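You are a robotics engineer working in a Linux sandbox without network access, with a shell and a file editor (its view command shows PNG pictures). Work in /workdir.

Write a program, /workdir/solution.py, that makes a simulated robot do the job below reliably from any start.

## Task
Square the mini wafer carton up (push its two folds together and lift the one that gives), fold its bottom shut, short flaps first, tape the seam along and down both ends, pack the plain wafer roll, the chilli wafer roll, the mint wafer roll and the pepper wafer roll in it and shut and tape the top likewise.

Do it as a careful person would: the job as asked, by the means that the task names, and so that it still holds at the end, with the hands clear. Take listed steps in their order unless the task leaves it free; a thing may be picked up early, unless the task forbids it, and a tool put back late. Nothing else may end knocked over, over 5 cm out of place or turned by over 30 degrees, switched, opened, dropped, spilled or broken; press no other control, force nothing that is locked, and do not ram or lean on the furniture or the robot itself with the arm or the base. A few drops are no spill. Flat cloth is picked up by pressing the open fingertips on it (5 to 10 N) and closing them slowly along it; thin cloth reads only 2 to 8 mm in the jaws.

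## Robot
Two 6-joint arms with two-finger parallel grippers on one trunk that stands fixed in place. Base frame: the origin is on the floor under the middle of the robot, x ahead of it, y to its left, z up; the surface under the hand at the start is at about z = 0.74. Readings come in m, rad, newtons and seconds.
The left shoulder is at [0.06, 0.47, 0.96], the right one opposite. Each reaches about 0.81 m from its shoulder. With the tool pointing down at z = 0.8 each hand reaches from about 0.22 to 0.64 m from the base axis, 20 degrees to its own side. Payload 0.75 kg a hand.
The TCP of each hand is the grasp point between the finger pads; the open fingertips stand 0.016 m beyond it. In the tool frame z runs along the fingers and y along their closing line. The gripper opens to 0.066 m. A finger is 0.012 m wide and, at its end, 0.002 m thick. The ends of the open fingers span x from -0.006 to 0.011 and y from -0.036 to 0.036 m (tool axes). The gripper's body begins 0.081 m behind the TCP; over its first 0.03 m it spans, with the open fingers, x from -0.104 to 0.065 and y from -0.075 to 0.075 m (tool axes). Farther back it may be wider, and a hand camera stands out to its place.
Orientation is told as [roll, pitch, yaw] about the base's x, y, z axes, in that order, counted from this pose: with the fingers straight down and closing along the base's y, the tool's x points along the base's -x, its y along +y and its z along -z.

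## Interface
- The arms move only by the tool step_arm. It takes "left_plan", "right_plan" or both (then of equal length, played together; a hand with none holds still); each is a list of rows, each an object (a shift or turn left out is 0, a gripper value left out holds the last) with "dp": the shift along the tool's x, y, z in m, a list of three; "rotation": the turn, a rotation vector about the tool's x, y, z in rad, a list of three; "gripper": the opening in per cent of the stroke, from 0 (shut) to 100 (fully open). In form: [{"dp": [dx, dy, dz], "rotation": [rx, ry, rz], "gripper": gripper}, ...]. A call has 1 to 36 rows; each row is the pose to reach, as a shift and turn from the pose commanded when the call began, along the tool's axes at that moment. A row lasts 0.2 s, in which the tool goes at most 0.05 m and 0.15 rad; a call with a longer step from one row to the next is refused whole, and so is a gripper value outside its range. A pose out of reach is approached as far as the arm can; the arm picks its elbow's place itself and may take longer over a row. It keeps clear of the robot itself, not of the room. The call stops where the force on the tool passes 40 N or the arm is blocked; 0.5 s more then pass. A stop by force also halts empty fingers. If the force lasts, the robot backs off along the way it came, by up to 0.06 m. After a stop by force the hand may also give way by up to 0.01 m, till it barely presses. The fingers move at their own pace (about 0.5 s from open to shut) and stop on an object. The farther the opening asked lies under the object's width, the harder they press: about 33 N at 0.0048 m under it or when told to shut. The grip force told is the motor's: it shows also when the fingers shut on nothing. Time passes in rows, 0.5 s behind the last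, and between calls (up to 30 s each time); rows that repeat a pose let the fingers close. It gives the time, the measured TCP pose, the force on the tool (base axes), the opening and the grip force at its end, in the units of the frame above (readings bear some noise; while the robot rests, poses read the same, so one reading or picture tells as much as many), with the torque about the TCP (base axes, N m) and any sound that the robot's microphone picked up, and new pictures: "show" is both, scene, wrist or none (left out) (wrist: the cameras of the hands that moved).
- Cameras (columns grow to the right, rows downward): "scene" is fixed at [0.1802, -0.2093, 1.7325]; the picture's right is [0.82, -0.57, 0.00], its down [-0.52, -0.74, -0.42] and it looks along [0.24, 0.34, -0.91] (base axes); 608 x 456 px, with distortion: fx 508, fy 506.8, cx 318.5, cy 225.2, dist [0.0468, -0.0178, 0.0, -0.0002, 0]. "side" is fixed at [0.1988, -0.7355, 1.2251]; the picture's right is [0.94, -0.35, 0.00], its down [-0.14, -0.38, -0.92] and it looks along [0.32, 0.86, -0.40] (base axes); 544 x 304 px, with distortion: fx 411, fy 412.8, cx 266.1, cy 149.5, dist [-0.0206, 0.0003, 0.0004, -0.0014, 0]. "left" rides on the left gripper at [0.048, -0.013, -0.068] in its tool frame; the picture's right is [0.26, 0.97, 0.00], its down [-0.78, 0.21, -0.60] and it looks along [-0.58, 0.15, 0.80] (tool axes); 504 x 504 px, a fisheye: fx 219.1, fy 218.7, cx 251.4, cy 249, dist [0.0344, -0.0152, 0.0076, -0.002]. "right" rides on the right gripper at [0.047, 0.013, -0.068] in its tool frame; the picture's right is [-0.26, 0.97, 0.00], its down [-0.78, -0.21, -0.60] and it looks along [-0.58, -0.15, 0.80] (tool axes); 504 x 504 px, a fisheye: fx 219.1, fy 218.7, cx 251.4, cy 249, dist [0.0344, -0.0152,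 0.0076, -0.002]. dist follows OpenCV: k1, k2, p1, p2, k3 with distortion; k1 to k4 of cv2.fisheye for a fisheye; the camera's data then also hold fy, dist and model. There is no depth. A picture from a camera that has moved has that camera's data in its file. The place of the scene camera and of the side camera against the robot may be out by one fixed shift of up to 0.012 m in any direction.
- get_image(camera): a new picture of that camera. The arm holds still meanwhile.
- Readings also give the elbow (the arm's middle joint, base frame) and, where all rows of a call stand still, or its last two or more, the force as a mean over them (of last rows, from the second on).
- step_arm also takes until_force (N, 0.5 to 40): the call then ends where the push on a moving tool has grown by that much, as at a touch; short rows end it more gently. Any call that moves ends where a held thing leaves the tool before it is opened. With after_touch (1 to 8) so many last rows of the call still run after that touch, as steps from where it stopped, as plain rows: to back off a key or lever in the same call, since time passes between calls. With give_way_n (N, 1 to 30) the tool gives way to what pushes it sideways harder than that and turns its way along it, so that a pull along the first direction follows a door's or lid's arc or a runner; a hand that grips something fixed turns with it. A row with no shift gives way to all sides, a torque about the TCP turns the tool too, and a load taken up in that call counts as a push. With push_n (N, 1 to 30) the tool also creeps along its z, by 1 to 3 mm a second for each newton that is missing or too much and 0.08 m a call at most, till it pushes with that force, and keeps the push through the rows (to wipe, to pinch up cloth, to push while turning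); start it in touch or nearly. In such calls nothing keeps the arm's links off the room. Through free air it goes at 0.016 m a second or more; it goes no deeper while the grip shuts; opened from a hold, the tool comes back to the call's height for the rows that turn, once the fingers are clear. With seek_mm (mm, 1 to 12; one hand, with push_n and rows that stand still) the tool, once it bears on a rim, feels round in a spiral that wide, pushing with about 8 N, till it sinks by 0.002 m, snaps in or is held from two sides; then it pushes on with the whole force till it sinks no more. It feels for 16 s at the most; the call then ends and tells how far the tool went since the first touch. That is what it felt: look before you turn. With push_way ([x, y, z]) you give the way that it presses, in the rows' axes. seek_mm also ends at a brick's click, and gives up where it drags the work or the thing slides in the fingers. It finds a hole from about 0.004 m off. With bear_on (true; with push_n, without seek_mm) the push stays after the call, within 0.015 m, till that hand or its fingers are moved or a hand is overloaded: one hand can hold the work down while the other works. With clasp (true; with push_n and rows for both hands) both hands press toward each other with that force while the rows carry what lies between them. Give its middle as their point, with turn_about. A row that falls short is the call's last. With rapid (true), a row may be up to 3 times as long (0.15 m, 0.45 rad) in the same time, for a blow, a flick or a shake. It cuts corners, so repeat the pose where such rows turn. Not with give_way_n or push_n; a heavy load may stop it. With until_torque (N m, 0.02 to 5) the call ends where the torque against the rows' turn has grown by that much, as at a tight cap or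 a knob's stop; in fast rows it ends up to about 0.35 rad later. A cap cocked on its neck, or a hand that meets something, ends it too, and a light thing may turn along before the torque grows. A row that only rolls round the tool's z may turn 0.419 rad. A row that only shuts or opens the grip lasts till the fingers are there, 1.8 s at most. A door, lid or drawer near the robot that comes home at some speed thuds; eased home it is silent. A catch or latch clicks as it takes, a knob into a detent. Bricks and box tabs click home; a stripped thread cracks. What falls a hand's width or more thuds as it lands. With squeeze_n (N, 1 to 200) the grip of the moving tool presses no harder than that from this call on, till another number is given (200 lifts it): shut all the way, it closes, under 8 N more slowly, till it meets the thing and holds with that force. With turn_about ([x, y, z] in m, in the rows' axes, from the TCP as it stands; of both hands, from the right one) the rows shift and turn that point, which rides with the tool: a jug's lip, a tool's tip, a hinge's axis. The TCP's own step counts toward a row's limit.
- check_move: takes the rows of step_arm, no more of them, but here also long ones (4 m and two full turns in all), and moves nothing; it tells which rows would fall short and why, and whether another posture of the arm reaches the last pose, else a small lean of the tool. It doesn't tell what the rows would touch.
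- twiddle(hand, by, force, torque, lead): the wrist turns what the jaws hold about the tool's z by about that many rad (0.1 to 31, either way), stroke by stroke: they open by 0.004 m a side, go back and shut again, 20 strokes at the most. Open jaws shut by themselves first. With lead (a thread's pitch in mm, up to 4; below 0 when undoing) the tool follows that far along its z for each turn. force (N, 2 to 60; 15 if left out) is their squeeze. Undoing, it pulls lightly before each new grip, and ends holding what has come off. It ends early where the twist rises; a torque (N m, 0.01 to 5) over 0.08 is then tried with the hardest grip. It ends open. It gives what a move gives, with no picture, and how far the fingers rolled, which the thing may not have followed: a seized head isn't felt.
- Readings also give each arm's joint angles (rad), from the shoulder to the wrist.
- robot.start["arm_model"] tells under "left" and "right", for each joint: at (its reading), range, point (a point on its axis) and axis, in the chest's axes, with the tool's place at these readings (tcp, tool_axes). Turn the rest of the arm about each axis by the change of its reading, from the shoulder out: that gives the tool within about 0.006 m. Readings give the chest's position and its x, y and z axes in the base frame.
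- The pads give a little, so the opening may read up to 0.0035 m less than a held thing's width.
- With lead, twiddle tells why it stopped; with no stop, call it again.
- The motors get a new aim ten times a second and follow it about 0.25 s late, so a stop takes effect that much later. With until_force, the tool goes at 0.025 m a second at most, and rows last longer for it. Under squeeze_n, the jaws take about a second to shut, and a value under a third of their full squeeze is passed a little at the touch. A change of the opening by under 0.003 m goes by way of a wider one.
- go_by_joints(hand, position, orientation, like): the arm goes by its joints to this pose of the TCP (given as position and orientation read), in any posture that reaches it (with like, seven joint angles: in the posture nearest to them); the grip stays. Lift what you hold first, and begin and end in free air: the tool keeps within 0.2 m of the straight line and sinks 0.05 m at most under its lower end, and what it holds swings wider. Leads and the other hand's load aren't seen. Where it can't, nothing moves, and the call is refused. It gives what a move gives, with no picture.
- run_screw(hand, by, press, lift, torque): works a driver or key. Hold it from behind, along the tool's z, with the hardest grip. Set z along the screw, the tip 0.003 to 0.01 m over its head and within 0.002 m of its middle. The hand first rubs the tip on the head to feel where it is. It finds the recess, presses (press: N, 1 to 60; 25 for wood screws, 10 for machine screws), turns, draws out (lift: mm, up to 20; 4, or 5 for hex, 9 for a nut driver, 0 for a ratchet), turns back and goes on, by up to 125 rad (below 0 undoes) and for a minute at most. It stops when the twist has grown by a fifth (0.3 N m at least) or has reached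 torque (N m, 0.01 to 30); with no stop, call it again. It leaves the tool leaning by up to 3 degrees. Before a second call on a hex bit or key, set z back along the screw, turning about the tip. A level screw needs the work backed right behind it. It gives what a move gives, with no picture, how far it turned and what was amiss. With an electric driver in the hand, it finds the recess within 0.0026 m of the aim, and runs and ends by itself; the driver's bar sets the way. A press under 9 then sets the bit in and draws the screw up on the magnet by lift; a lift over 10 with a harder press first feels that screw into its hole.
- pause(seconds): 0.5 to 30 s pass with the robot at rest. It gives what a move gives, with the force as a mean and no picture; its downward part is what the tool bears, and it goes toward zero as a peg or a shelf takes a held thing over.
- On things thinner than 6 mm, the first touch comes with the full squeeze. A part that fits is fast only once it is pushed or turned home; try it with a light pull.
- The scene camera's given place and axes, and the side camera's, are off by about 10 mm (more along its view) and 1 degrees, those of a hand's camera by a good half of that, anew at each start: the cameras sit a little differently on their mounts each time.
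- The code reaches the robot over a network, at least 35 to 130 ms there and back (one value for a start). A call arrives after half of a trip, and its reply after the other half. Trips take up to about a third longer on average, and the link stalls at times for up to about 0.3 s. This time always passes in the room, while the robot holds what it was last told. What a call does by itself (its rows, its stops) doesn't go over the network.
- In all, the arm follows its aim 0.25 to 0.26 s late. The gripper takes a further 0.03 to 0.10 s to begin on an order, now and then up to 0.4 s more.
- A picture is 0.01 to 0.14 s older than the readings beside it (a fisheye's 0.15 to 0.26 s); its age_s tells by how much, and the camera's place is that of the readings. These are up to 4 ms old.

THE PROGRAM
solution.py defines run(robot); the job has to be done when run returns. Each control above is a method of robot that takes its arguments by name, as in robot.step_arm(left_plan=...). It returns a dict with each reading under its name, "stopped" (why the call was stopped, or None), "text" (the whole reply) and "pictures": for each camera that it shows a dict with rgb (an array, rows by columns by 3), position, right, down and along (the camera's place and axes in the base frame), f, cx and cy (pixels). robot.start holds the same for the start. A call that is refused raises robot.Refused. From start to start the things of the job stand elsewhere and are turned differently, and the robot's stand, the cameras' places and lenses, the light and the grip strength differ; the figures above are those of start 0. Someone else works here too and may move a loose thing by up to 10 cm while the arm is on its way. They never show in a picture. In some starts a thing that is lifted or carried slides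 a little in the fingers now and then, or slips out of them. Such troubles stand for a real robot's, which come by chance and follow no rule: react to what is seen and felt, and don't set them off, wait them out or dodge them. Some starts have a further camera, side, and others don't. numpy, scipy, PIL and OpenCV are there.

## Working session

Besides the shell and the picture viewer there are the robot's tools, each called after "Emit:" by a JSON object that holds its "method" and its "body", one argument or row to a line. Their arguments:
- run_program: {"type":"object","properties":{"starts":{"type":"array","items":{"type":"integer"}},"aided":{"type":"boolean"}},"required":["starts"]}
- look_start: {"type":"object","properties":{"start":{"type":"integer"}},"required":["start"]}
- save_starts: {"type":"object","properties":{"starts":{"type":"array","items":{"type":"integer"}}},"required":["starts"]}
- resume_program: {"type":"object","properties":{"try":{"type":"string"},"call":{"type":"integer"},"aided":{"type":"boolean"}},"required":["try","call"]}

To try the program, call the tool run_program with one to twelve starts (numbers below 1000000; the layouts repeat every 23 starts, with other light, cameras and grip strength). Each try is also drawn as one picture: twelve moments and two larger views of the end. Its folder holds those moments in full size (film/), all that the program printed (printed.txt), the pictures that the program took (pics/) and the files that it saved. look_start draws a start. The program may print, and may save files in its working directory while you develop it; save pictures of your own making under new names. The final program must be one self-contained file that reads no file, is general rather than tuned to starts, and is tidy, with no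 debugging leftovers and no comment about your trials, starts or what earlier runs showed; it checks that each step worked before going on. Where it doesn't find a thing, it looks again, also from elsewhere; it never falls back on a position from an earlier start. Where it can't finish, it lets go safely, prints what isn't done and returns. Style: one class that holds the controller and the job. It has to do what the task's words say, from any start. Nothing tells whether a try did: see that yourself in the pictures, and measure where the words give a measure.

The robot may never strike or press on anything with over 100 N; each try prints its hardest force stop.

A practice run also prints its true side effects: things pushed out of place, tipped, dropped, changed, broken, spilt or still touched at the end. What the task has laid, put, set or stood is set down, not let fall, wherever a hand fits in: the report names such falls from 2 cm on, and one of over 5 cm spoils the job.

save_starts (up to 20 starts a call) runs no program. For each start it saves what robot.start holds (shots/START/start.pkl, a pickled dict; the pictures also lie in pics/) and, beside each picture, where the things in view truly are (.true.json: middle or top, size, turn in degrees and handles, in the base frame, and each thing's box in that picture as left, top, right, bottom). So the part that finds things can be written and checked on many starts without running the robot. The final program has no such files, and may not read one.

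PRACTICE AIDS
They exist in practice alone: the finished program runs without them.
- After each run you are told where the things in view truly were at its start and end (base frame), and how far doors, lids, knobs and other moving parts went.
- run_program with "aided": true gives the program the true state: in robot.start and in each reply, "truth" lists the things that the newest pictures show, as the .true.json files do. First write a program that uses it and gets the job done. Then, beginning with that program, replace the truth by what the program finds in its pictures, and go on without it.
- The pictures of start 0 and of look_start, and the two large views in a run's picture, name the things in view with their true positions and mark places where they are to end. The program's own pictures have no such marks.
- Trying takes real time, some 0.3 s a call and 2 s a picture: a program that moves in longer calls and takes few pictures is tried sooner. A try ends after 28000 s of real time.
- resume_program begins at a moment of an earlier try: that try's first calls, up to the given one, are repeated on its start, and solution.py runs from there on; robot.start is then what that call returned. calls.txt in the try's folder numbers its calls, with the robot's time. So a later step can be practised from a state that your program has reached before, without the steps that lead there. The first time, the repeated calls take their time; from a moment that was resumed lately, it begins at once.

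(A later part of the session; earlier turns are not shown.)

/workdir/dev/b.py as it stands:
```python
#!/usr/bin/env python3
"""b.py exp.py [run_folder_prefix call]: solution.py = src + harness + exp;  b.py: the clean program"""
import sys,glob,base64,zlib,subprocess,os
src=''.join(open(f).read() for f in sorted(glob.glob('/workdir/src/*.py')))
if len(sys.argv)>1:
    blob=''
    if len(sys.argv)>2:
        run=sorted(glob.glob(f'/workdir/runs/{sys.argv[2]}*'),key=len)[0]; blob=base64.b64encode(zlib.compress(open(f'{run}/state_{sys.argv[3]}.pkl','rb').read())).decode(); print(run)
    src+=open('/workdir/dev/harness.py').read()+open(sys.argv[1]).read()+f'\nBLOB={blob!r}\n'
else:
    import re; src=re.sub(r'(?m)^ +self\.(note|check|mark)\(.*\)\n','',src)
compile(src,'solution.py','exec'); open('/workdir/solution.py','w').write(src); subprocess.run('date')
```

Emit:
{"method": "resume_program", "body": {
  "try": "115_start164",
  "call": 363,
  "aided": true
}}

```text
start 164: the program ran to its end; ended at 872 s after 54 calls; force stops 0; side effects: none; picture: runs/121_start164/film.png
truly, at the start (base frame, m): mini wafer carton middle [0.481, 0.055, 0.742], turned -95.0 degrees; plain wafer roll middle [0.289, 0.295, 0.765], turned -76.0 degrees; mini wafer carton inside top [0.447, 0.059, 0.816], turned -95.0 degrees; chilli wafer roll middle [0.374, 0.261, 0.765], turned -87.0 degrees; mint wafer roll middle [0.463, 0.295, 0.765], turned -96.0 degrees; pepper wafer roll middle [0.549, 0.288, 0.765], turned -95.0 degrees; mini wafer carton back bottom flap middle [0.391, -0.082, 0.751], turned to 0.0 degrees (shut 90.0, open 0.0); mini wafer carton front bottom flap middle [0.404, 0.062, 0.742], turned to 0.0 degrees (shut 90.0, open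 0.0); mini wafer carton right bottom flap middle [0.391, -0.13, 0.744], turned to -0.0 degrees (shut 90.0, open 0.0); mini wafer carton left bottom flap middle [0.412, 0.109, 0.748], turned to 0.0 degrees (shut 90.0, open 0.0); mini wafer carton back wall middle [0.468, -0.089, 0.751], turned to 178.0 degrees (shut 90.0, open 0.0); mini wafer carton right wall middle [0.464, -0.136, 0.744], turned to 2.0 degrees (shut 90.0, open 0.0); mini wafer carton left wall middle [0.485, 0.103, 0.748], turned to 2.0 degrees (shut 90.0, open 0.0); mini wafer carton back top flap middle [0.545, -0.096, 0.751], turned to 0.0 degrees (shut 90.0, open 0.0); mini wafer carton front top flap middle [0.558, 0.049, 0.742], turned to 0.0 degrees (shut 90.0, open 0.0); mini wafer carton right top flap middle [0.537, -0.143, 0.744], turned to -0.0 degrees (shut 90.0, open 0.0)
truly, at the end (base frame, m): mini wafer carton middle [0.424, -0.035, 0.782], turned -36.0 degrees; chilli wafer roll middle [0.458, -0.144, 0.773], turned -128.0 degrees; mint wafer roll middle [0.409, -0.116, 0.769], turned -125.0 degrees; pepper wafer roll middle [0.357, -0.07, 0.769], turned -125.0 degrees; mini wafer carton back top flap middle [0.356, -0.133, 0.846], turned to 51.8 degrees (shut 90.0, open 0.0); mini wafer carton front top flap middle [0.407, -0.058, 0.846], turned to 51.7 degrees (shut 90.0, open 0.0); mini wafer carton right top flap middle [0.45, -0.146, 0.821], turned to 87.7 degrees (shut 90.0, open 0.0); mini wafer carton left top flap middle [0.313, -0.046, 0.821], turned to 87.7 degrees (shut 90.0, open 0.0); mini wafer carton back wall middle [0.339, -0.157, 0.783], turned to 91.1 degrees (shut 90.0, open 0.0); mini wafer carton right wall middle [0.481, -0.167, 0.783], turned to 88.9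 degrees (shut 90.0, open 0.0); mini wafer carton left wall middle [0.283, -0.025, 0.783], turned to 88.9 degrees (shut 90.0, open 0.0); red tape gun middle [0.445, -0.388, 0.769], turned -2.0 degrees; mini wafer carton right bottom flap middle [0.45, -0.146, 0.746], turned to 89.7 degrees (shut 90.0, open 0.0); mini wafer carton back bottom flap middle [0.361, -0.127, 0.742], turned to 89.8 degrees (shut 90.0, open 0.0); carton leaflet middle [0.746, 0.009, 0.873], turned -79.0 degrees
truly, parts that move: mini wafer carton back bottom flap turns from 90 (shut) to 0 (open) degrees: 0 at the start, 0 to 90 on the way, 89.8 at the end; mini wafer carton front bottom flap turns from 90 (shut) to 0 (open) degrees: 0 at the start, 0 to 0 on the way, 0 at the end; mini wafer carton right bottom flap turns from 90 (shut) to 0 (open) degrees: -0 at the start, -0 to 89.7 on the way, 89.7 at the end; mini wafer carton left bottom flap turns from 90 (shut) to 0 (open) degrees: 0 at the start, 0 to 89.7 on the way, 89.7 at the end; mini wafer carton back wall turns from 90 (shut) to 0 (open) degrees: 178 at the start, 91.1 to 178 on the way, 91.1 at the end; mini wafer carton right wall turns from 90 (shut) to 0 (open) degrees: 2 at the start, 2 to 88.9 on the way, 88.9 at the end; mini wafer carton left wall turns from 90 (shut) to 0 (open) degrees: 2 at the start, 2 to 88.9 on the way, 88.9 at the end; mini wafer carton back top flap turns from 90 (shut) to 0 (open) degrees: 0 at the start, 0 to 52.3 on the way, 51.8 at the end
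372 in 0.355 [np.float64(0.357), np.float64(-0.092), np.float64(142.015)]
381 out [np.float64(0.383), np.float64(-0.096), np.float64(143.998)]
390 in 0.34 [np.float64(0.341), np.float64(-0.094), np.float64(143.137)]
399 out [np.float64(0.384), np.float64(-0.097), np.float64(143.97)]
408 in 0.325 [np.float64(0.327), np.float64(-0.092), np.float64(143.411)]
417 out [np.float64(0.383), np.float64(-0.097), np.float64(144.035)]
```

```bash
cd /workdir; grep -E "turn_box" runs/121_start164/moves.txt | cut -c1-170
```

```text
#367 turn_box |l 303,4,787 e=-11,2,-8 F=-11,12,2 g=0/21 |r 504,-156,795 e=13,-14,-0 F=14,-4,-3 g=0/21 
#368 turn_box |l 271,1,786 e=-10,4,-9 F=-6,2,-2 g=0/21 |r 478,-151,797 e=13,-14,1 F=13,-4,-2 g=0/21 
#369 turn_box |l 243,25,912 e=-1,1,-1 F=0,0,-2 g=0/21 |r 503,-165,916 e=2,-2,3 F=0,0,-2 g=0/22 
#376 turn_box |l 269,2,793 e=-5,1,-3 F=-6,7,1 g=0/22 |r 472,-156,796 e=6,-6,1 F=9,-1,-2 g=0/19 
#377 turn_box |l 293,-3,791 e=-4,2,-4 F=-6,7,1 g=0/21 |r 501,-156,795 e=7,-8,-1 F=-1,-5,0 g=0/19 
#378 turn_box |l 266,16,910 e=-1,-1,-3 F=-0,-0,-3 g=0/21 |r 526,-170,915 e=2,-0,2 F=-1,0,-3 g=0/19 
#385 turn_box |l 316,22,790 e=-10,3,-6 F=-11,10,1 g=0/20 |r 523,-130,796 e=13,-15,0 F=15,-3,-3 g=0/20 
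#386 turn_box |l 275,24,788 e=-8,2,-7 F=-5,1,-2 g=0/20 |r 481,-128,795 e=14,-16,-0 F=13,-3,-2 g=0/20 
#387 turn_box |l 248,48,912 e=1,-0,-1 F=0,1,-2 g=0/20 |r 505,-140,915 e=1,-1,2 F=-0,-0,-2 g=0/19 
#394 turn_box |l 271,25,792 e=-6,1,-3 F=-6,8,1 g=0/19 |r 478,-128,796 e=6,-7,-0 F=9,-0,-2 g=0/22 
#395 turn_box |l 313,23,793 e=-4,0,-3 F=-6,6,1 g=0/18 |r 521,-129,794 e=6,-9,-2 F=-3,-6,0 g=0/21 
#396 turn_box |l 287,46,912 e=-0,1,-0 F=1,0,-3 g=0/18 |r 544,-143,907 e=-1,-1,-6 F=-0,-1,-2 g=0/22 
#403 turn_box |l 316,21,788 e=-11,2,-8 F=-12,11,-0 g=0/19 |r 524,-131,795 e=12,-15,-1 F=14,-3,-1 g=0/22 
#404 turn_box |l 259,24,789 e=-9,3,-7 F=-6,1,-2 g=0/19 |r 467,-127,795 e=14,-15,-0 F=13,-3,-2 g=0/21 
#405 turn_box |l 231,48,912 e=-1,0,-1 F=0,0,-2 g=0/20 |r 491,-140,913 e=2,-1,0 F=-0,0,-2 g=0/21 
#412 turn_box |l 259,30,793 e=-6,1,-3 F=-8,8,1 g=0/21 |r 467,-123,796 e=6,-7,0 F=9,-2,-2 g=0/20 
#413 turn_box |l 314,28,792 e=-5,2,-4 F=-6,6,1 g=0/21 |r 523,-125,794 e=6,-8,-2 F=-3,-5,0 g=0/21 
#414 turn_box |l 289,47,912 e=-1,-0,-1 F=1,-0,-3 g=0/22 |r 546,-140,912 e=-0,-1,-1 F=2,0,-2 g=0/20 
```

```bash
cd /workdir; python dev/b.py; python dev/lint.py; cp solution.py dev/solution_122.py; cp -r src /tmp/src_122
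```

```text
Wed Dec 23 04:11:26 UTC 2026
undefined attrs set()
unused {'return_roll', 'work', '__init__'}
undefined names set()
never read {None, '_'}
  unused in fold_row {'self'}
  unused in clasp_row {'self'}
  unused in berth_row {'hand'}
  unused in row {'hand'}
  global? top self
long [] 1817 lines
```

Emit:
{"method": "run_program", "body": {
  "starts": [207,208,209,210,211,212,213,216,220,225,228,229]
}}

```text
start 207: the program ran to its end; ended at 949 s after 449 calls; force stops 0; side effects: none; picture: runs/122_start207/film.png
truly, at the start (base frame, m): mini wafer carton middle [0.469, 0.064, 0.742], turned -104.0 degrees; plain wafer roll middle [0.23, 0.271, 0.765], turned -89.0 degrees; mini wafer carton inside top [0.435, 0.072, 0.816], turned -104.0 degrees; chilli wafer roll middle [0.305, 0.28, 0.765], turned -93.0 degrees; mint wafer roll middle [0.423, 0.352, 0.765], turned -86.0 degrees; pepper wafer roll middle [0.518, 0.318, 0.765], turned -118.0 degrees; mini wafer carton back bottom flap middle [0.358, -0.058, 0.751], turned to 0.0 degrees (shut 90.0, open 0.0); mini wafer carton front bottom flap middle [0.393, 0.083, 0.742], turned to 0.0 degrees (shut 90.0, open 0.0); mini wafer carton left bottom flap middle [0.409, 0.128, 0.748], turned to 0.0 degrees (shut 90.0, open 0.0); mini wafer carton right bottom flap middle [0.35, -0.105, 0.744], turned to -0.0 degrees (shut 90.0, open 0.0); mini wafer carton back wall middle [0.433, -0.077, 0.751], turned to 178.0 degrees (shut 90.0, open 0.0); mini wafer carton left wall middle [0.48, 0.11, 0.748], turned to 2.0 degrees (shut 90.0, open 0.0); mini wafer carton back top flap middle [0.508, -0.096, 0.751], turned to 0.0 degrees (shut 90.0, open 0.0); mini wafer carton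 front top flap middle [0.544, 0.044, 0.742], turned to 0.0 degrees (shut 90.0, open 0.0); mini wafer carton left top flap middle [0.552, 0.092, 0.748], turned to 0.0 degrees (shut 90.0, open 0.0); red tape gun middle [0.384, -0.326, 0.769], turned 10.0 degrees
truly, at the end (base frame, m): mini wafer carton middle [0.459, -0.035, 0.782], turned -89.0 degrees; plain wafer roll middle [0.386, 0.055, 0.772], turned 4.0 degrees; mini wafer carton inside top [0.385, -0.036, 0.748], turned -89.0 degrees; chilli wafer roll middle [0.387, -0.132, 0.772], turned -178.0 degrees; mint wafer roll middle [0.381, -0.003, 0.769], turned -177.0 degrees; pepper wafer roll middle [0.384, -0.069, 0.769], turned -177.0 degrees; red tape gun middle [0.391, -0.328, 0.769], turned 10.0 degrees; mini wafer carton right wall middle [0.386, -0.159, 0.782], turned to 88.5 degrees (shut 90.0, open 0.0); mini wafer carton right top flap middle [0.385, -0.122, 0.819], turned to 89.9 degrees (shut 90.0, open 0.0); mini wafer carton right bottom flap middle [0.385, -0.122, 0.745], turned to 89.7 degrees (shut 90.0, open 0.0); mini wafer carton left wall middle [0.383, 0.084, 0.782], turned to 88.5 degrees (shut 90.0, open 0.0); mini wafer carton left top flap middle [0.384, 0.047, 0.819], turned to 89.9 degrees (shut 90.0, open 0.0); mini wafer carton back top flap middle [0.347, -0.04, 0.823], turned to 90.0 degrees (shut 90.0, open 0.0)
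truly, parts that move: mini wafer carton back bottom flap turns from 90 (shut) to 0 (open) degrees: 0 at the start, 0 to 90.3 on the way, 90 at the end; mini wafer carton front bottom flap turns from 90 (shut) to 0 (open) degrees: 0 at the start, 0 to 90.3 on the way, 90 at the end; mini wafer carton left bottom flap turns from 90 (shut) to 0 (open) degrees: 0 at the start, 0 to 106.9 on the way, 89.7 at the end; mini wafer carton right bottom flap turns from 90 (shut) to 0 (open) degrees: -0 at the start, -0 to 106.3 on the way, 89.7 at the end; mini wafer carton back wall turns from 90 (shut) to 0 (open) degrees: 178 at the start, 45 to 178 on the way, 91.5 at the end; mini wafer carton left wall turns from 90 (shut) to 0 (open) degrees: 2 at the start, 2 to 135 on the way, 88.5 at the end; mini wafer carton back top flap turns from 90 (shut) to 0 (open) degrees: 0 at the start, -1.2 to 90.3 on the way, 90 at the end; mini wafer carton front top flap turns from 90 (shut) to 0 (open) degrees: 0 at the start, -1.7 to 90.3 on the way, 90.3 at the end
Trouble while trying to pack the plain roll: the hand does not get down round the plain roll.
Trouble while trying to fold the long top flaps: stopped in row 14 (right hand): the held thing left the tool; the commanded pose is now the measured one.
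The carton is packed and taped.

start 208: the program ran to its end; ended at 908 s after 438 calls; force stops 0; side effects: none; picture: runs/122_start208/film.png
truly, at the start (base frame, m): mini wafer carton middle [0.432, 0.033, 0.742], turned -88.0 degrees; plain wafer roll middle [0.285, 0.288, 0.765], turned -98.0 degrees; mini wafer carton inside top [0.398, 0.031, 0.816], turned -88.0 degrees; chilli wafer roll middle [0.394, 0.282, 0.765], turned -91.0 degrees; mint wafer roll middle [0.472, 0.322, 0.765], turned -102.0 degrees; pepper wafer roll middle [0.559, 0.294, 0.765], turned -103.0 degrees; mini wafer carton front bottom flap middle [0.355, 0.03, 0.742], turned to 0.0 degrees (shut 90.0, open 0.0); mini wafer carton left bottom flap middle [0.357, 0.077, 0.748], turned to 0.0 degrees (shut 90.0, open 0.0); mini wafer carton back bottom flap middle [0.36, -0.115, 0.751], turned to 0.0 degrees (shut 90.0, open 0.0); mini wafer carton left wall middle [0.431, 0.08, 0.748], turned to 2.0 degrees (shut 90.0, open 0.0); mini wafer carton back wall middle [0.438, -0.112, 0.751], turned to 178.0 degrees (shut 90.0, open 0.0); mini wafer carton right bottom flap middle [0.366, -0.163, 0.744], turned to -0.0 degrees (shut 90.0, open 0.0); mini wafer carton left top flap middle [0.504, 0.083, 0.748], turned to 0.0 degrees (shut 90.0, open 0.0); mini wafer carton front top flap middle [0.51, 0.035, 0.742], turned to 0.0 degrees (shut 90.0, open 0.0); mini wafer carton right wall middle [0.44, -0.16, 0.744], turned to 2.0 degrees (shut 90.0, open 0.0); mini wafer carton back top flap middle [0.515, -0.109, 0.751], turned to 0.0 degrees (shut 90.0, open 0.0)
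truly, at the end (base frame, m): mini wafer carton middle [0.452, -0.037, 0.782], turned -88.0 degrees; plain wafer roll middle [0.373, 0.055, 0.772], turned -178.0 degrees; mini wafer carton inside top [0.378, -0.039, 0.748], turned -88.0 degrees; chilli wafer roll middle [0.381, -0.126, 0.772], turned -178.0 degrees; mint wafer roll middle [0.379, -0.074, 0.769], turned -178.0 degrees; pepper wafer roll middle [0.375, -0.007, 0.769], turned -178.0 degrees; red tape gun middle [0.439, -0.327, 0.769], turned 10.0 degrees; mini wafer carton right wall middle [0.382, -0.161, 0.782], turned to 89.4 degrees (shut 90.0, open 0.0); mini wafer carton right top flap middle [0.381, -0.124, 0.819], turned to 90.0 degrees (shut 90.0, open 0.0); mini wafer carton right bottom flap middle [0.381, -0.124, 0.745], turned to 89.7 degrees (shut 90.0, open 0.0); mini wafer carton left wall middle [0.374, 0.082, 0.782], turned to 89.4 degrees (shut 90.0, open 0.0); mini wafer carton back top flap middle [0.341, -0.042, 0.823], turned to 90.0 degrees (shut 90.0, open 0.0); mini wafer carton left top flap middle [0.376, 0.045, 0.819], turned to 89.9 degrees (shut 90.0, open 0.0)
truly, parts that move: mini wafer carton front bottom flap turns from 90 (shut) to 0 (open) degrees: 0 at the start, 0 to 90.3 on the way, 90 at the end; mini wafer carton left bottom flap turns from 90 (shut) to 0 (open) degrees: 0 at the start, 0 to 107.1 on the way, 89.7 at the end; mini wafer carton back bottom flap turns from 90 (shut) to 0 (open) degrees: 0 at the start, 0 to 90.3 on the way, 90 at the end; mini wafer carton left wall turns from 90 (shut) to 0 (open) degrees: 2 at the start, 2 to 135 on the way, 89.4 at the end; mini wafer carton back wall turns from 90 (shut) to 0 (open) degrees: 178 at the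 start, 45 to 178 on the way, 90.6 at the end; mini wafer carton right bottom flap turns from 90 (shut) to 0 (open) degrees: -0 at the start, -0 to 106.6 on the way, 89.7 at the end; mini wafer carton left top flap turns from 90 (shut) to 0 (open) degrees: 0 at the start, 0 to 106.9 on the way, 89.9 at the end; mini wafer carton front top flap turns from 90 (shut) to 0 (open) degrees: 0 at the start, -1 to 90.3 on the way, 90.3 at the end
Trouble while trying to pack the pepper roll: stopped in row 9 (left hand): the held thing left the tool; the commanded pose is now the measured one.
The carton is packed and taped.

start 209: the program ran to its end; ended at 1017 s after 481 calls; force stops 0; side effects: none; picture: runs/122_start209/film.png
truly, at the start (base frame, m): mini wafer carton middle [0.383, 0.056, 0.742], turned -93.0 degrees; plain wafer roll middle [0.294, 0.248, 0.765], turned -81.0 degrees; mini wafer carton inside top [0.348, 0.058, 0.816], turned -93.0 degrees; chilli wafer roll middle [0.374, 0.277, 0.765], turned -94.0 degrees; mint wafer roll middle [0.474, 0.311, 0.765], turned -102.0 degrees; pepper wafer roll middle [0.571, 0.319, 0.765], turned -104.0 degrees; mini wafer carton front bottom flap middle [0.305, 0.06, 0.742], turned to 0.0 degrees (shut 90.0, open 0.0); mini wafer carton left bottom flap middle [0.311, 0.107, 0.748], turned to 0.0 degrees (shut 90.0, open 0.0); mini wafer carton back bottom flap middle [0.299, -0.085, 0.751], turned to 0.0 degrees (shut 90.0, open 0.0); mini wafer carton left wall middle [0.385, 0.104, 0.748], turned to 2.0 degrees (shut 90.0, open 0.0); mini wafer carton back wall middle [0.376, -0.089, 0.751], turned to 178.0 degrees (shut 90.0, open 0.0); mini wafer carton front top flap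 middle [0.46, 0.052, 0.742], turned to 0.0 degrees (shut 90.0, open 0.0); mini wafer carton left top flap middle [0.459, 0.1, 0.748], turned to 0.0 degrees (shut 90.0, open 0.0); mini wafer carton back top flap middle [0.454, -0.092, 0.751], turned to 0.0 degrees (shut 90.0, open 0.0); carton leaflet middle [0.708, 0.032, 0.873], turned -90.0 degrees
truly, at the end (base frame, m): mini wafer carton middle [0.456, -0.034, 0.782], turned -88.0 degrees; plain wafer roll middle [0.38, 0.052, 0.772], turned -175.0 degrees; mini wafer carton inside top [0.382, -0.037, 0.748], turned -88.0 degrees; chilli wafer roll middle [0.394, -0.131, 0.772], turned -178.0 degrees; mint wafer roll middle [0.381, -0.001, 0.769], turned 2.0 degrees; pepper wafer roll middle [0.388, -0.07, 0.769], turned -177.0 degrees; red tape gun middle [0.441, -0.378, 0.769], turned 7.0 degrees; mini wafer carton right wall middle [0.386, -0.159, 0.782], turned to 89.7 degrees (shut 90.0, open 0.0); mini wafer carton right top flap middle [0.385, -0.122, 0.819], turned to 89.9 degrees (shut 90.0, open 0.0); mini wafer carton left wall middle [0.377, 0.085, 0.782], turned to 89.7 degrees (shut 90.0, open 0.0); mini wafer carton left top flap middle [0.379, 0.048, 0.819], turned to 89.9 degrees (shut 90.0, open 0.0); mini wafer carton back top flap middle [0.344, -0.039, 0.823], turned to 90.0 degrees (shut 90.0, open 0.0)
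truly, parts that move: mini wafer carton front bottom flap turns from 90 (shut) to 0 (open) degrees: 0 at the start, 0 to 90.4 on the way, 90 at the end; mini wafer carton left bottom flap turns from 90 (shut) to 0 (open) degrees: 0 at the start, 0 to 107 on the way, 89.7 at the end; mini wafer carton back bottom flap turns from 90 (shut) to 0 (open) degrees: 0 at the start, 0 to 90.3 on the way, 90 at the end; mini wafer carton left wall turns from 90 (shut) to 0 (open) degrees: 2 at the start, 2 to 135 on the way, 89.7 at the end; mini wafer carton back wall turns from 90 (shut) to 0 (open) degrees: 178 at the start, 45 to 178 on the way, 90.3 at the end; mini wafer carton front top flap turns from 90 (shut) to 0 (open) degrees: 0 at the start, -2 to 90.3 on the way, 90.3 at the end; mini wafer carton left top flap turns from 90 (shut) to 0 (open) degrees: 0 at the start, 0 to 106.8 on the way, 89.9 at the end; mini wafer carton back top flap turns from 90 (shut) to 0 (open) degrees: 0 at the start, -1.5 to 90.3 on the way, 90 at the end
Trouble while trying to fold the long bottom flaps: an arm has fallen short of its aim.
Trouble while trying to pack the mint roll: the carton does not stay in its place.
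The carton is packed and taped.

start 210: the program ran to its end; ended at 1225 s after 578 calls; force stops 0; side effects: none; picture: runs/122_start210/film.png
truly, at the start (base frame, m): mini wafer carton middle [0.481, 0.055, 0.742], turned -95.0 degrees; plain wafer roll middle [0.289, 0.295, 0.765], turned -76.0 degrees; mini wafer carton inside top [0.447, 0.059, 0.816], turned -95.0 degrees; chilli wafer roll middle [0.374, 0.261, 0.765], turned -87.0 degrees; mint wafer roll middle [0.463, 0.295, 0.765], turned -96.0 degrees; pepper wafer roll middle [0.549, 0.288, 0.765], turned -95.0 degrees; mini wafer carton back bottom flap middle [0.391, -0.082, 0.751], turned to 0.0 degrees (shut 90.0, open 0.0); mini wafer carton right bottom flap middle [0.391, -0.13, 0.744], turned to -0.0 degrees (shut 90.0, open 0.0); mini wafer carton front bottom flap middle [0.404, 0.062, 0.742], turned to 0.0 degrees (shut 90.0, open 0.0); mini wafer carton left bottom flap middle [0.412, 0.109, 0.748], turned to 0.0 degrees (shut 90.0, open 0.0); mini wafer carton back wall middle [0.468, -0.089, 0.751], turned to 178.0 degrees (shut 90.0, open 0.0); mini wafer carton left wall middle [0.485, 0.103, 0.748], turned to 2.0 degrees (shut 90.0, open 0.0); mini wafer carton back top flap middle [0.545, -0.096, 0.751], turned to 0.0 degrees (shut 90.0, open 0.0); mini wafer carton left top flap middle [0.559, 0.096, 0.748], turned to 0.0 degrees (shut 90.0, open 0.0); mini wafer carton front top flap middle [0.558, 0.049, 0.742], turned to 0.0 degrees (shut 90.0, open 0.0)
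truly, at the end (base frame, m): mini wafer carton middle [0.453, -0.035, 0.782], turned -90.0 degrees; plain wafer roll middle [0.38, 0.052, 0.772], turned -176.0 degrees; mini wafer carton inside top [0.379, -0.035, 0.748], turned -90.0 degrees; chilli wafer roll middle [0.386, -0.131, 0.772], turned -178.0 degrees; mint wafer roll middle [0.38, -0.001, 0.769], turned -178.0 degrees; pepper wafer roll middle [0.382, -0.068, 0.769], turned -176.0 degrees; red tape gun middle [0.448, -0.389, 0.769], turned -2.0 degrees; mini wafer carton right wall middle [0.379, -0.159, 0.782], turned to 88.3 degrees (shut 90.0, open 0.0); mini wafer carton right top flap middle [0.378, -0.122, 0.819], turned to 89.9 degrees (shut 90.0, open 0.0); mini wafer carton right bottom flap middle [0.378, -0.122, 0.745], turned to 89.7 degrees (shut 90.0, open 0.0); mini wafer carton left wall middle [0.378, 0.085, 0.782], turned to 88.3 degrees (shut 90.0, open 0.0); mini wafer carton back top flap middle [0.341, -0.039, 0.823], turned to 90.0 degrees (shut 90.0, open 0.0); mini wafer carton left top flap middle [0.379, 0.048, 0.819], turned to 89.9 degrees (shut 90.0, open 0.0)
truly, parts that move: mini wafer carton back bottom flap turns from 90 (shut) to 0 (open) degrees: 0 at the start, -1.1 to 90.3 on the way, 90 at the end; mini wafer carton right bottom flap turns from 90 (shut) to 0 (open) degrees: -0 at the start, -0 to 106.1 on the way, 89.7 at the end; mini wafer carton front bottom flap turns from 90 (shut) to 0 (open) degrees: 0 at the start, -1.2 to 90.3 on the way, 90 at the end; mini wafer carton left bottom flap turns from 90 (shut) to 0 (open) degrees: 0 at the start, 0 to 106.9 on the way, 89.7 at the end; mini wafer carton back wall turns from 90 (shut) to 0 (open) degrees: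 178 at the start, 46 to 178 on the way, 91.7 at the end; mini wafer carton left wall turns from 90 (shut) to 0 (open) degrees: 2 at the start, 2 to 134 on the way, 88.3 at the end; mini wafer carton back top flap turns from 90 (shut) to 0 (open) degrees: 0 at the start, -2.3 to 90.3 on the way, 90 at the end; mini wafer carton left top flap turns from 90 (shut) to 0 (open) degrees: 0 at the start, 0 to 106.9 on the way, 89.9 at the end
The carton is packed and taped.

start 211: the program ran to its end; ended at 868 s after 411 calls; force stops 0; side effects: none; picture: runs/122_start211/film.png
truly, at the start (base frame, m): mini wafer carton middle [0.409, 0.062, 0.742], turned -86.0 degrees; plain wafer roll middle [0.289, 0.249, 0.765], turned -86.0 degrees; mini wafer carton inside top [0.374, 0.06, 0.816], turned -86.0 degrees; chilli wafer roll middle [0.374, 0.285, 0.765], turned -81.0 degrees; mint wafer roll middle [0.456, 0.307, 0.765], turned -95.0 degrees; pepper wafer roll middle [0.575, 0.256, 0.765], turned -118.0 degrees; mini wafer carton front bottom flap middle [0.331, 0.057, 0.742], turned to 0.0 degrees (shut 90.0, open 0.0); mini wafer carton left bottom flap middle [0.332, 0.105, 0.748], turned to 0.0 degrees (shut 90.0, open 0.0); mini wafer carton back bottom flap middle [0.341, -0.088, 0.751], turned to 0.0 degrees (shut 90.0, open 0.0); mini wafer carton left wall middle [0.406, 0.109, 0.748], turned to 2.0 degrees (shut 90.0, open 0.0); mini wafer carton back wall middle [0.418, -0.083, 0.751], turned to 178.0 degrees (shut 90.0, open 0.0); mini wafer carton front top flap middle [0.486, 0.067, 0.742], turned to 0.0 degrees (shut 90.0, open 0.0); mini wafer carton left top flap middle [0.479, 0.114, 0.748], turned to 0.0 degrees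 (shut 90.0, open 0.0); mini wafer carton back top flap middle [0.496, -0.078, 0.751], turned to 0.0 degrees (shut 90.0, open 0.0)
truly, at the end (base frame, m): mini wafer carton middle [0.451, -0.036, 0.782], turned -88.0 degrees; plain wafer roll middle [0.374, 0.055, 0.772], turned -178.0 degrees; mini wafer carton inside top [0.377, -0.039, 0.748], turned -88.0 degrees; chilli wafer roll middle [0.383, -0.129, 0.772], turned -179.0 degrees; mint wafer roll middle [0.381, -0.075, 0.769], turned -178.0 degrees; pepper wafer roll middle [0.377, -0.01, 0.769], turned -177.0 degrees; red tape gun middle [0.441, -0.389, 0.769], turned -2.0 degrees; mini wafer carton right wall middle [0.381, -0.16, 0.782], turned to 89.7 degrees (shut 90.0, open 0.0); mini wafer carton right top flap middle [0.38, -0.124, 0.819], turned to 89.9 degrees (shut 90.0, open 0.0); mini wafer carton left wall middle [0.372, 0.083, 0.782], turned to 89.7 degrees (shut 90.0, open 0.0); mini wafer carton left top flap middle [0.374, 0.046, 0.819], turned to 89.9 degrees (shut 90.0, open 0.0); mini wafer carton back top flap middle [0.339, -0.04, 0.823], turned to 90.0 degrees (shut 90.0, open 0.0)
truly, parts that move: mini wafer carton front bottom flap turns from 90 (shut) to 0 (open) degrees: 0 at the start, -0.2 to 90.3 on the way, 90 at the end; mini wafer carton left bottom flap turns from 90 (shut) to 0 (open) degrees: 0 at the start, 0 to 106.9 on the way, 89.7 at the end; mini wafer carton back bottom flap turns from 90 (shut) to 0 (open) degrees: 0 at the start, -0.3 to 90.3 on the way, 90 at the end; mini wafer carton left wall turns from 90 (shut) to 0 (open) degrees: 2 at the start, 2 to 135 on the way, 89.7 at the end; mini wafer carton back wall turns from 90 (shut) to 0 (open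) degrees: 178 at the start, 45 to 178 on the way, 90.3 at the end; mini wafer carton front top flap turns from 90 (shut) to 0 (open) degrees: 0 at the start, -1 to 90.3 on the way, 90.3 at the end; mini wafer carton left top flap turns from 90 (shut) to 0 (open) degrees: 0 at the start, 0 to 106.8 on the way, 89.9 at the end; mini wafer carton back top flap turns from 90 (shut) to 0 (open) degrees: 0 at the start, -2 to 90.3 on the way, 90 at the end
The carton is packed and taped.

start 212: the program ran to its end; ended at 1287 s after 579 calls; force stops 0; side effects: none; picture: runs/122_start212/film.png
truly, at the start (base frame, m): mini wafer carton middle [0.28, 0.056, 0.742], turned -79.0 degrees; plain wafer roll middle [0.25, 0.296, 0.765], turned -82.0 degrees; mini wafer carton inside top [0.246, 0.049, 0.816], turned -79.0 degrees; chilli wafer roll middle [0.336, 0.269, 0.765], turned -85.0 degrees; mint wafer roll middle [0.425, 0.275, 0.765], turned -80.0 degrees; pepper wafer roll middle [0.524, 0.305, 0.765], turned -82.0 degrees; mini wafer carton left wall middle [0.27, 0.102, 0.748], turned to 2.0 degrees (shut 90.0, open 0.0); mini wafer carton left top flap middle [0.343, 0.117, 0.748], turned to 0.0 degrees (shut 90.0, open 0.0); mini wafer carton front top flap middle [0.356, 0.071, 0.742], turned to 0.0 degrees (shut 90.0, open 0.0); mini wafer carton left bottom flap middle [0.198, 0.088, 0.748], turned to 0.0 degrees (shut 90.0, open 0.0); mini wafer carton front bottom flap middle [0.204, 0.04, 0.742], turned to 0.0 degrees (shut 90.0, open 0.0); mini wafer carton back wall middle [0.308, -0.087, 0.751], turned to 178.0 degrees (shut 90.0, open 0.0); mini wafer carton back top flap middle [0.385, -0.071, 0.751], turned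 to 0.0 degrees (shut 90.0, open 0.0); mini wafer carton back bottom flap middle [0.232, -0.102, 0.751], turned to 0.0 degrees (shut 90.0, open 0.0); mini wafer carton right wall middle [0.318, -0.133, 0.744], turned to 2.0 degrees (shut 90.0, open 0.0); mini wafer carton right top flap middle [0.39, -0.119, 0.744], turned to -0.0 degrees (shut 90.0, open 0.0)
truly, at the end (base frame, m): mini wafer carton middle [0.451, -0.031, 0.782], turned -87.0 degrees; plain wafer roll middle [0.372, 0.051, 0.772], turned -174.0 degrees; mini wafer carton inside top [0.376, -0.034, 0.748], turned -87.0 degrees; chilli wafer roll middle [0.386, -0.129, 0.772], turned -177.0 degrees; mint wafer roll middle [0.378, -0.001, 0.769], turned -175.0 degrees; pepper wafer roll middle [0.383, -0.061, 0.769], turned -177.0 degrees; red tape gun middle [0.389, -0.38, 0.769], turned 5.0 degrees; mini wafer carton right wall middle [0.382, -0.156, 0.782], turned to 89.8 degrees (shut 90.0, open 0.0); mini wafer carton right top flap middle [0.38, -0.119, 0.819], turned to 89.9 degrees (shut 90.0, open 0.0); mini wafer carton right bottom flap middle [0.38, -0.119, 0.745], turned to 89.7 degrees (shut 90.0, open 0.0); mini wafer carton left wall middle [0.37, 0.087, 0.782], turned to 89.8 degrees (shut 90.0, open 0.0); mini wafer carton back top flap middle [0.339, -0.036, 0.823], turned to 90.0 degrees (shut 90.0, open 0.0); mini wafer carton left top flap middle [0.372, 0.051, 0.819], turned to 89.9 degrees (shut 90.0, open 0.0)
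truly, parts that move: mini wafer carton left wall turns from 90 (shut) to 0 (open) degrees: 2 at the start, 2 to 135 on the way, 89.8 at the end; mini wafer carton left top flap turns from 90 (shut) to 0 (open) degrees: 0 at the start, 0 to 106.9 on the way, 89.9 at the end; mini wafer carton front top flap turns from 90 (shut) to 0 (open) degrees: 0 at the start, -0.8 to 90.3 on the way, 90.3 at the end; mini wafer carton left bottom flap turns from 90 (shut) to 0 (open) degrees: 0 at the start, 0 to 107.1 on the way, 89.7 at the end; mini wafer carton front bottom flap turns from 90 (shut) to 0 (open) degrees: 0 at the start, -0.9 to 90.3 on the way, 90 at the end; mini wafer carton back wall turns from 90 (shut) to 0 (open) degrees: 178 at the start, 45 to 178 on the way, 90.2 at the end; mini wafer carton back top flap turns from 90 (shut) to 0 (open) degrees: 0 at the start, -2.9 to 90.3 on the way, 90 at the end; mini wafer carton back bottom flap turns from 90 (shut) to 0 (open) degrees: 0 at the start, -1.1 to 90.3 on the way, 90 at the end
The carton is packed and taped.

start 213: the program ran to its end; ended at 886 s after 410 calls; force stops 0; side effects: none; picture: runs/122_start213/film.png
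truly, at the start (base frame, m): mini wafer carton middle [0.478, 0.049, 0.742], turned -107.0 degrees; plain wafer roll middle [0.341, 0.245, 0.765], turned -95.0 degrees; mini wafer carton inside top [0.445, 0.059, 0.816], turned -107.0 degrees; chilli wafer roll middle [0.451, 0.276, 0.765], turned -87.0 degrees; mint wafer roll middle [0.522, 0.27, 0.765], turned -89.0 degrees; pepper wafer roll middle [0.626, 0.236, 0.765], turned -108.0 degrees; mini wafer carton back bottom flap middle [0.361, -0.066, 0.751], turned to 0.0 degrees (shut 90.0, open 0.0); mini wafer carton right bottom flap middle [0.351, -0.113, 0.744], turned to -0.0 degrees (shut 90.0, open 0.0); mini wafer carton back wall middle [0.435, -0.089, 0.751], turned to 178.0 degrees (shut 90.0, open 0.0); mini wafer carton front bottom flap middle [0.404, 0.072, 0.742], turned to 0.0 degrees (shut 90.0, open 0.0); mini wafer carton left bottom flap middle [0.422, 0.116, 0.748], turned to 0.0 degrees (shut 90.0, open 0.0); mini wafer carton back top flap middle [0.509, -0.112, 0.751], turned to 0.0 degrees (shut 90.0, open 0.0); mini wafer carton left wall middle [0.492, 0.095, 0.748], turned to 2.0 degrees (shut 90.0, open 0.0); mini wafer carton front top flap middle [0.552, 0.026, 0.742], turned to 0.0 degrees (shut 90.0, open 0.0); mini wafer carton left top flap middle [0.563, 0.073, 0.748], turned to 0.0 degrees (shut 90.0, open 0.0); red tape gun middle [0.484, -0.376, 0.769], turned 10.0 degrees
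truly, at the end (base frame, m): mini wafer carton middle [0.453, -0.034, 0.782], turned -87.0 degrees; plain wafer roll middle [0.376, 0.052, 0.772], turned -172.0 degrees; mini wafer carton inside top [0.379, -0.037, 0.748], turned -87.0 degrees; chilli wafer roll middle [0.386, -0.132, 0.772], turned -177.0 degrees; mint wafer roll middle [0.373, -0.003, 0.769], turned -177.0 degrees; pepper wafer roll middle [0.382, -0.071, 0.769], turned -175.0 degrees; red tape gun middle [0.496, -0.392, 0.769], turned -1.0 degrees; mini wafer carton right wall middle [0.385, -0.159, 0.782], turned to 89.6 degrees (shut 90.0, open 0.0); mini wafer carton right top flap middle [0.383, -0.123, 0.819], turned to 89.9 degrees (shut 90.0, open 0.0); mini wafer carton right bottom flap middle [0.383, -0.123, 0.745], turned to 89.7 degrees (shut 90.0, open 0.0); mini wafer carton left wall middle [0.373, 0.084, 0.782], turned to 89.6 degrees (shut 90.0, open 0.0); mini wafer carton left top flap middle [0.375, 0.047, 0.819], turned to 89.9 degrees (shut 90.0, open 0.0); mini wafer carton back top flap middle [0.342, -0.04, 0.823], turned to 90.0 degrees (shut 90.0, open 0.0)
truly, parts that move: mini wafer carton back bottom flap turns from 90 (shut) to 0 (open) degrees: 0 at the start, 0 to 90.3 on the way, 90 at the end; mini wafer carton right bottom flap turns from 90 (shut) to 0 (open) degrees: -0 at the start, -0 to 106.4 on the way, 89.7 at the end; mini wafer carton back wall turns from 90 (shut) to 0 (open) degrees: 178 at the start, 45 to 178 on the way, 90.4 at the end; mini wafer carton front bottom flap turns from 90 (shut) to 0 (open) degrees: 0 at the start, 0 to 90.3 on the way, 90 at the end; mini wafer carton left bottom flap turns from 90 (shut) to 0 (open) degrees: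 0 at the start, 0 to 107.1 on the way, 89.7 at the end; mini wafer carton back top flap turns from 90 (shut) to 0 (open) degrees: 0 at the start, -1.5 to 90.3 on the way, 90 at the end; mini wafer carton left wall turns from 90 (shut) to 0 (open) degrees: 2 at the start, 2 to 135 on the way, 89.6 at the end; mini wafer carton front top flap turns from 90 (shut) to 0 (open) degrees: 0 at the start, -2.3 to 90.3 on the way, 90.3 at the end
The carton is packed and taped.

start 216: the program ran to its end; ended at 981 s after 457 calls; force stops 0; side effects: none; picture: runs/122_start216/film.png
truly, at the start (base frame, m): mini wafer carton middle [0.365, 0.032, 0.742], turned -90.0 degrees; plain wafer roll middle [0.25, 0.27, 0.765], turned -88.0 degrees; mini wafer carton inside top [0.33, 0.032, 0.816], turned -90.0 degrees; chilli wafer roll middle [0.336, 0.262, 0.765], turned -93.0 degrees; mint wafer roll middle [0.422, 0.27, 0.765], turned -89.0 degrees; pepper wafer roll middle [0.508, 0.262, 0.765], turned -92.0 degrees; mini wafer carton front bottom flap middle [0.287, 0.032, 0.742], turned to 0.0 degrees (shut 90.0, open 0.0); mini wafer carton left bottom flap middle [0.291, 0.08, 0.748], turned to 0.0 degrees (shut 90.0, open 0.0); mini wafer carton left wall middle [0.365, 0.08, 0.748], turned to 2.0 degrees (shut 90.0, open 0.0); mini wafer carton back bottom flap middle [0.287, -0.112, 0.751], turned to 0.0 degrees (shut 90.0, open 0.0); mini wafer carton back wall middle [0.365, -0.112, 0.751], turned to 178.0 degrees (shut 90.0, open 0.0); mini wafer carton front top flap middle [0.443, 0.032, 0.742], turned to 0.0 degrees (shut 90.0, open 0.0); mini wafer carton left top flap middle [0.439, 0.08, 0.748], turned to 0.0 degrees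 (shut 90.0, open 0.0); mini wafer carton back top flap middle [0.443, -0.112, 0.751], turned to 0.0 degrees (shut 90.0, open 0.0); red tape gun middle [0.384, -0.376, 0.769], turned 10.0 degrees
truly, at the end (base frame, m): mini wafer carton middle [0.455, -0.039, 0.782], turned -89.0 degrees; plain wafer roll middle [0.378, 0.053, 0.772], turned -176.0 degrees; mini wafer carton inside top [0.381, -0.04, 0.748], turned -89.0 degrees; chilli wafer roll middle [0.387, -0.136, 0.772], turned -178.0 degrees; mint wafer roll middle [0.378, -0.007, 0.769], turned -178.0 degrees; pepper wafer roll middle [0.379, -0.071, 0.769], turned -178.0 degrees; red tape gun middle [0.392, -0.383, 0.769], turned 6.0 degrees; mini wafer carton right wall middle [0.383, -0.163, 0.782], turned to 88.7 degrees (shut 90.0, open 0.0); mini wafer carton right top flap middle [0.382, -0.126, 0.819], turned to 89.9 degrees (shut 90.0, open 0.0); mini wafer carton left wall middle [0.379, 0.08, 0.782], turned to 88.7 degrees (shut 90.0, open 0.0); mini wafer carton back top flap middle [0.344, -0.044, 0.823], turned to 90.0 degrees (shut 90.0, open 0.0); mini wafer carton left top flap middle [0.38, 0.043, 0.819], turned to 89.9 degrees (shut 90.0, open 0.0)
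truly, parts that move: mini wafer carton front bottom flap turns from 90 (shut) to 0 (open) degrees: 0 at the start, 0 to 90.3 on the way, 90 at the end; mini wafer carton left bottom flap turns from 90 (shut) to 0 (open) degrees: 0 at the start, 0 to 107.1 on the way, 89.7 at the end; mini wafer carton left wall turns from 90 (shut) to 0 (open) degrees: 2 at the start, 2 to 135 on the way, 88.7 at the end; mini wafer carton back bottom flap turns from 90 (shut) to 0 (open) degrees: 0 at the start, 0 to 90.3 on the way, 90 at the end; mini wafer carton back wall turns from 90 (shut) to 0 (open) degrees: 178 at the start, 45 to 178 on the way, 91.3 at the end; mini wafer carton front top flap turns from 90 (shut) to 0 (open) degrees: 0 at the start, -1.2 to 90.3 on the way, 90.3 at the end; mini wafer carton left top flap turns from 90 (shut) to 0 (open) degrees: 0 at the start, 0 to 106.9 on the way, 89.9 at the end; mini wafer carton back top flap turns from 90 (shut) to 0 (open) degrees: 0 at the start, -2.3 to 90.3 on the way, 90 at the end
Trouble while trying to pack the chilli roll: the carton is not to be made out.
The carton is packed and taped.

start 220: the program ran to its end; ended at 1091 s after 494 calls; force stops 0; side effects: none; picture: runs/122_start220/film.png
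truly, at the start (base frame, m): mini wafer carton middle [0.365, 0.032, 0.742], turned -90.0 degrees; plain wafer roll middle [0.25, 0.27, 0.765], turned -88.0 degrees; mini wafer carton inside top [0.33, 0.032, 0.816], turned -90.0 degrees; chilli wafer roll middle [0.336, 0.262, 0.765], turned -93.0 degrees; mint wafer roll middle [0.422, 0.27, 0.765], turned -89.0 degrees; pepper wafer roll middle [0.508, 0.262, 0.765], turned -92.0 degrees; mini wafer carton front bottom flap middle [0.287, 0.032, 0.742], turned to 0.0 degrees (shut 90.0, open 0.0); mini wafer carton left bottom flap middle [0.291, 0.08, 0.748], turned to 0.0 degrees (shut 90.0, open 0.0); mini wafer carton left wall middle [0.365, 0.08, 0.748], turned to 2.0 degrees (shut 90.0, open 0.0); mini wafer carton back bottom flap middle [0.287, -0.112, 0.751], turned to 0.0 degrees (shut 90.0, open 0.0); mini wafer carton back wall middle [0.365, -0.112, 0.751], turned to 178.0 degrees (shut 90.0, open 0.0); mini wafer carton front top flap middle [0.443, 0.032, 0.742], turned to 0.0 degrees (shut 90.0, open 0.0); mini wafer carton left top flap middle [0.439, 0.08, 0.748], turned to 0.0 degrees (shut 90.0, open 0.0); mini wafer carton right bottom flap middle [0.291, -0.16, 0.744], turned to -0.0 degrees (shut 90.0, open 0.0); mini wafer carton right wall middle [0.365, -0.16, 0.744], turned to 2.0 degrees (shut 90.0, open 0.0); mini wafer carton back top flap middle [0.443, -0.112, 0.751], turned to 0.0 degrees (shut 90.0, open 0.0)
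truly, at the end (base frame, m): mini wafer carton middle [0.451, -0.037, 0.782], turned -89.0 degrees; plain wafer roll middle [0.376, 0.055, 0.772], turned -177.0 degrees; mini wafer carton inside top [0.376, -0.038, 0.748], turned -89.0 degrees; chilli wafer roll middle [0.381, -0.133, 0.772], turned -178.0 degrees; mint wafer roll middle [0.376, -0.007, 0.769], turned -177.0 degrees; pepper wafer roll middle [0.377, -0.069, 0.769], turned -178.0 degrees; red tape gun middle [0.392, -0.383, 0.769], turned 2.0 degrees; mini wafer carton right wall middle [0.378, -0.161, 0.782], turned to 88.8 degrees (shut 90.0, open 0.0); mini wafer carton right top flap middle [0.377, -0.124, 0.819], turned to 89.9 degrees (shut 90.0, open 0.0); mini wafer carton right bottom flap middle [0.377, -0.124, 0.745], turned to 89.7 degrees (shut 90.0, open 0.0); mini wafer carton left wall middle [0.375, 0.082, 0.782], turned to 88.8 degrees (shut 90.0, open 0.0); mini wafer carton left top flap middle [0.376, 0.045, 0.819], turned to 89.9 degrees (shut 90.0, open 0.0); mini wafer carton back top flap middle [0.339, -0.041, 0.823], turned to 90.0 degrees (shut 90.0, open 0.0)
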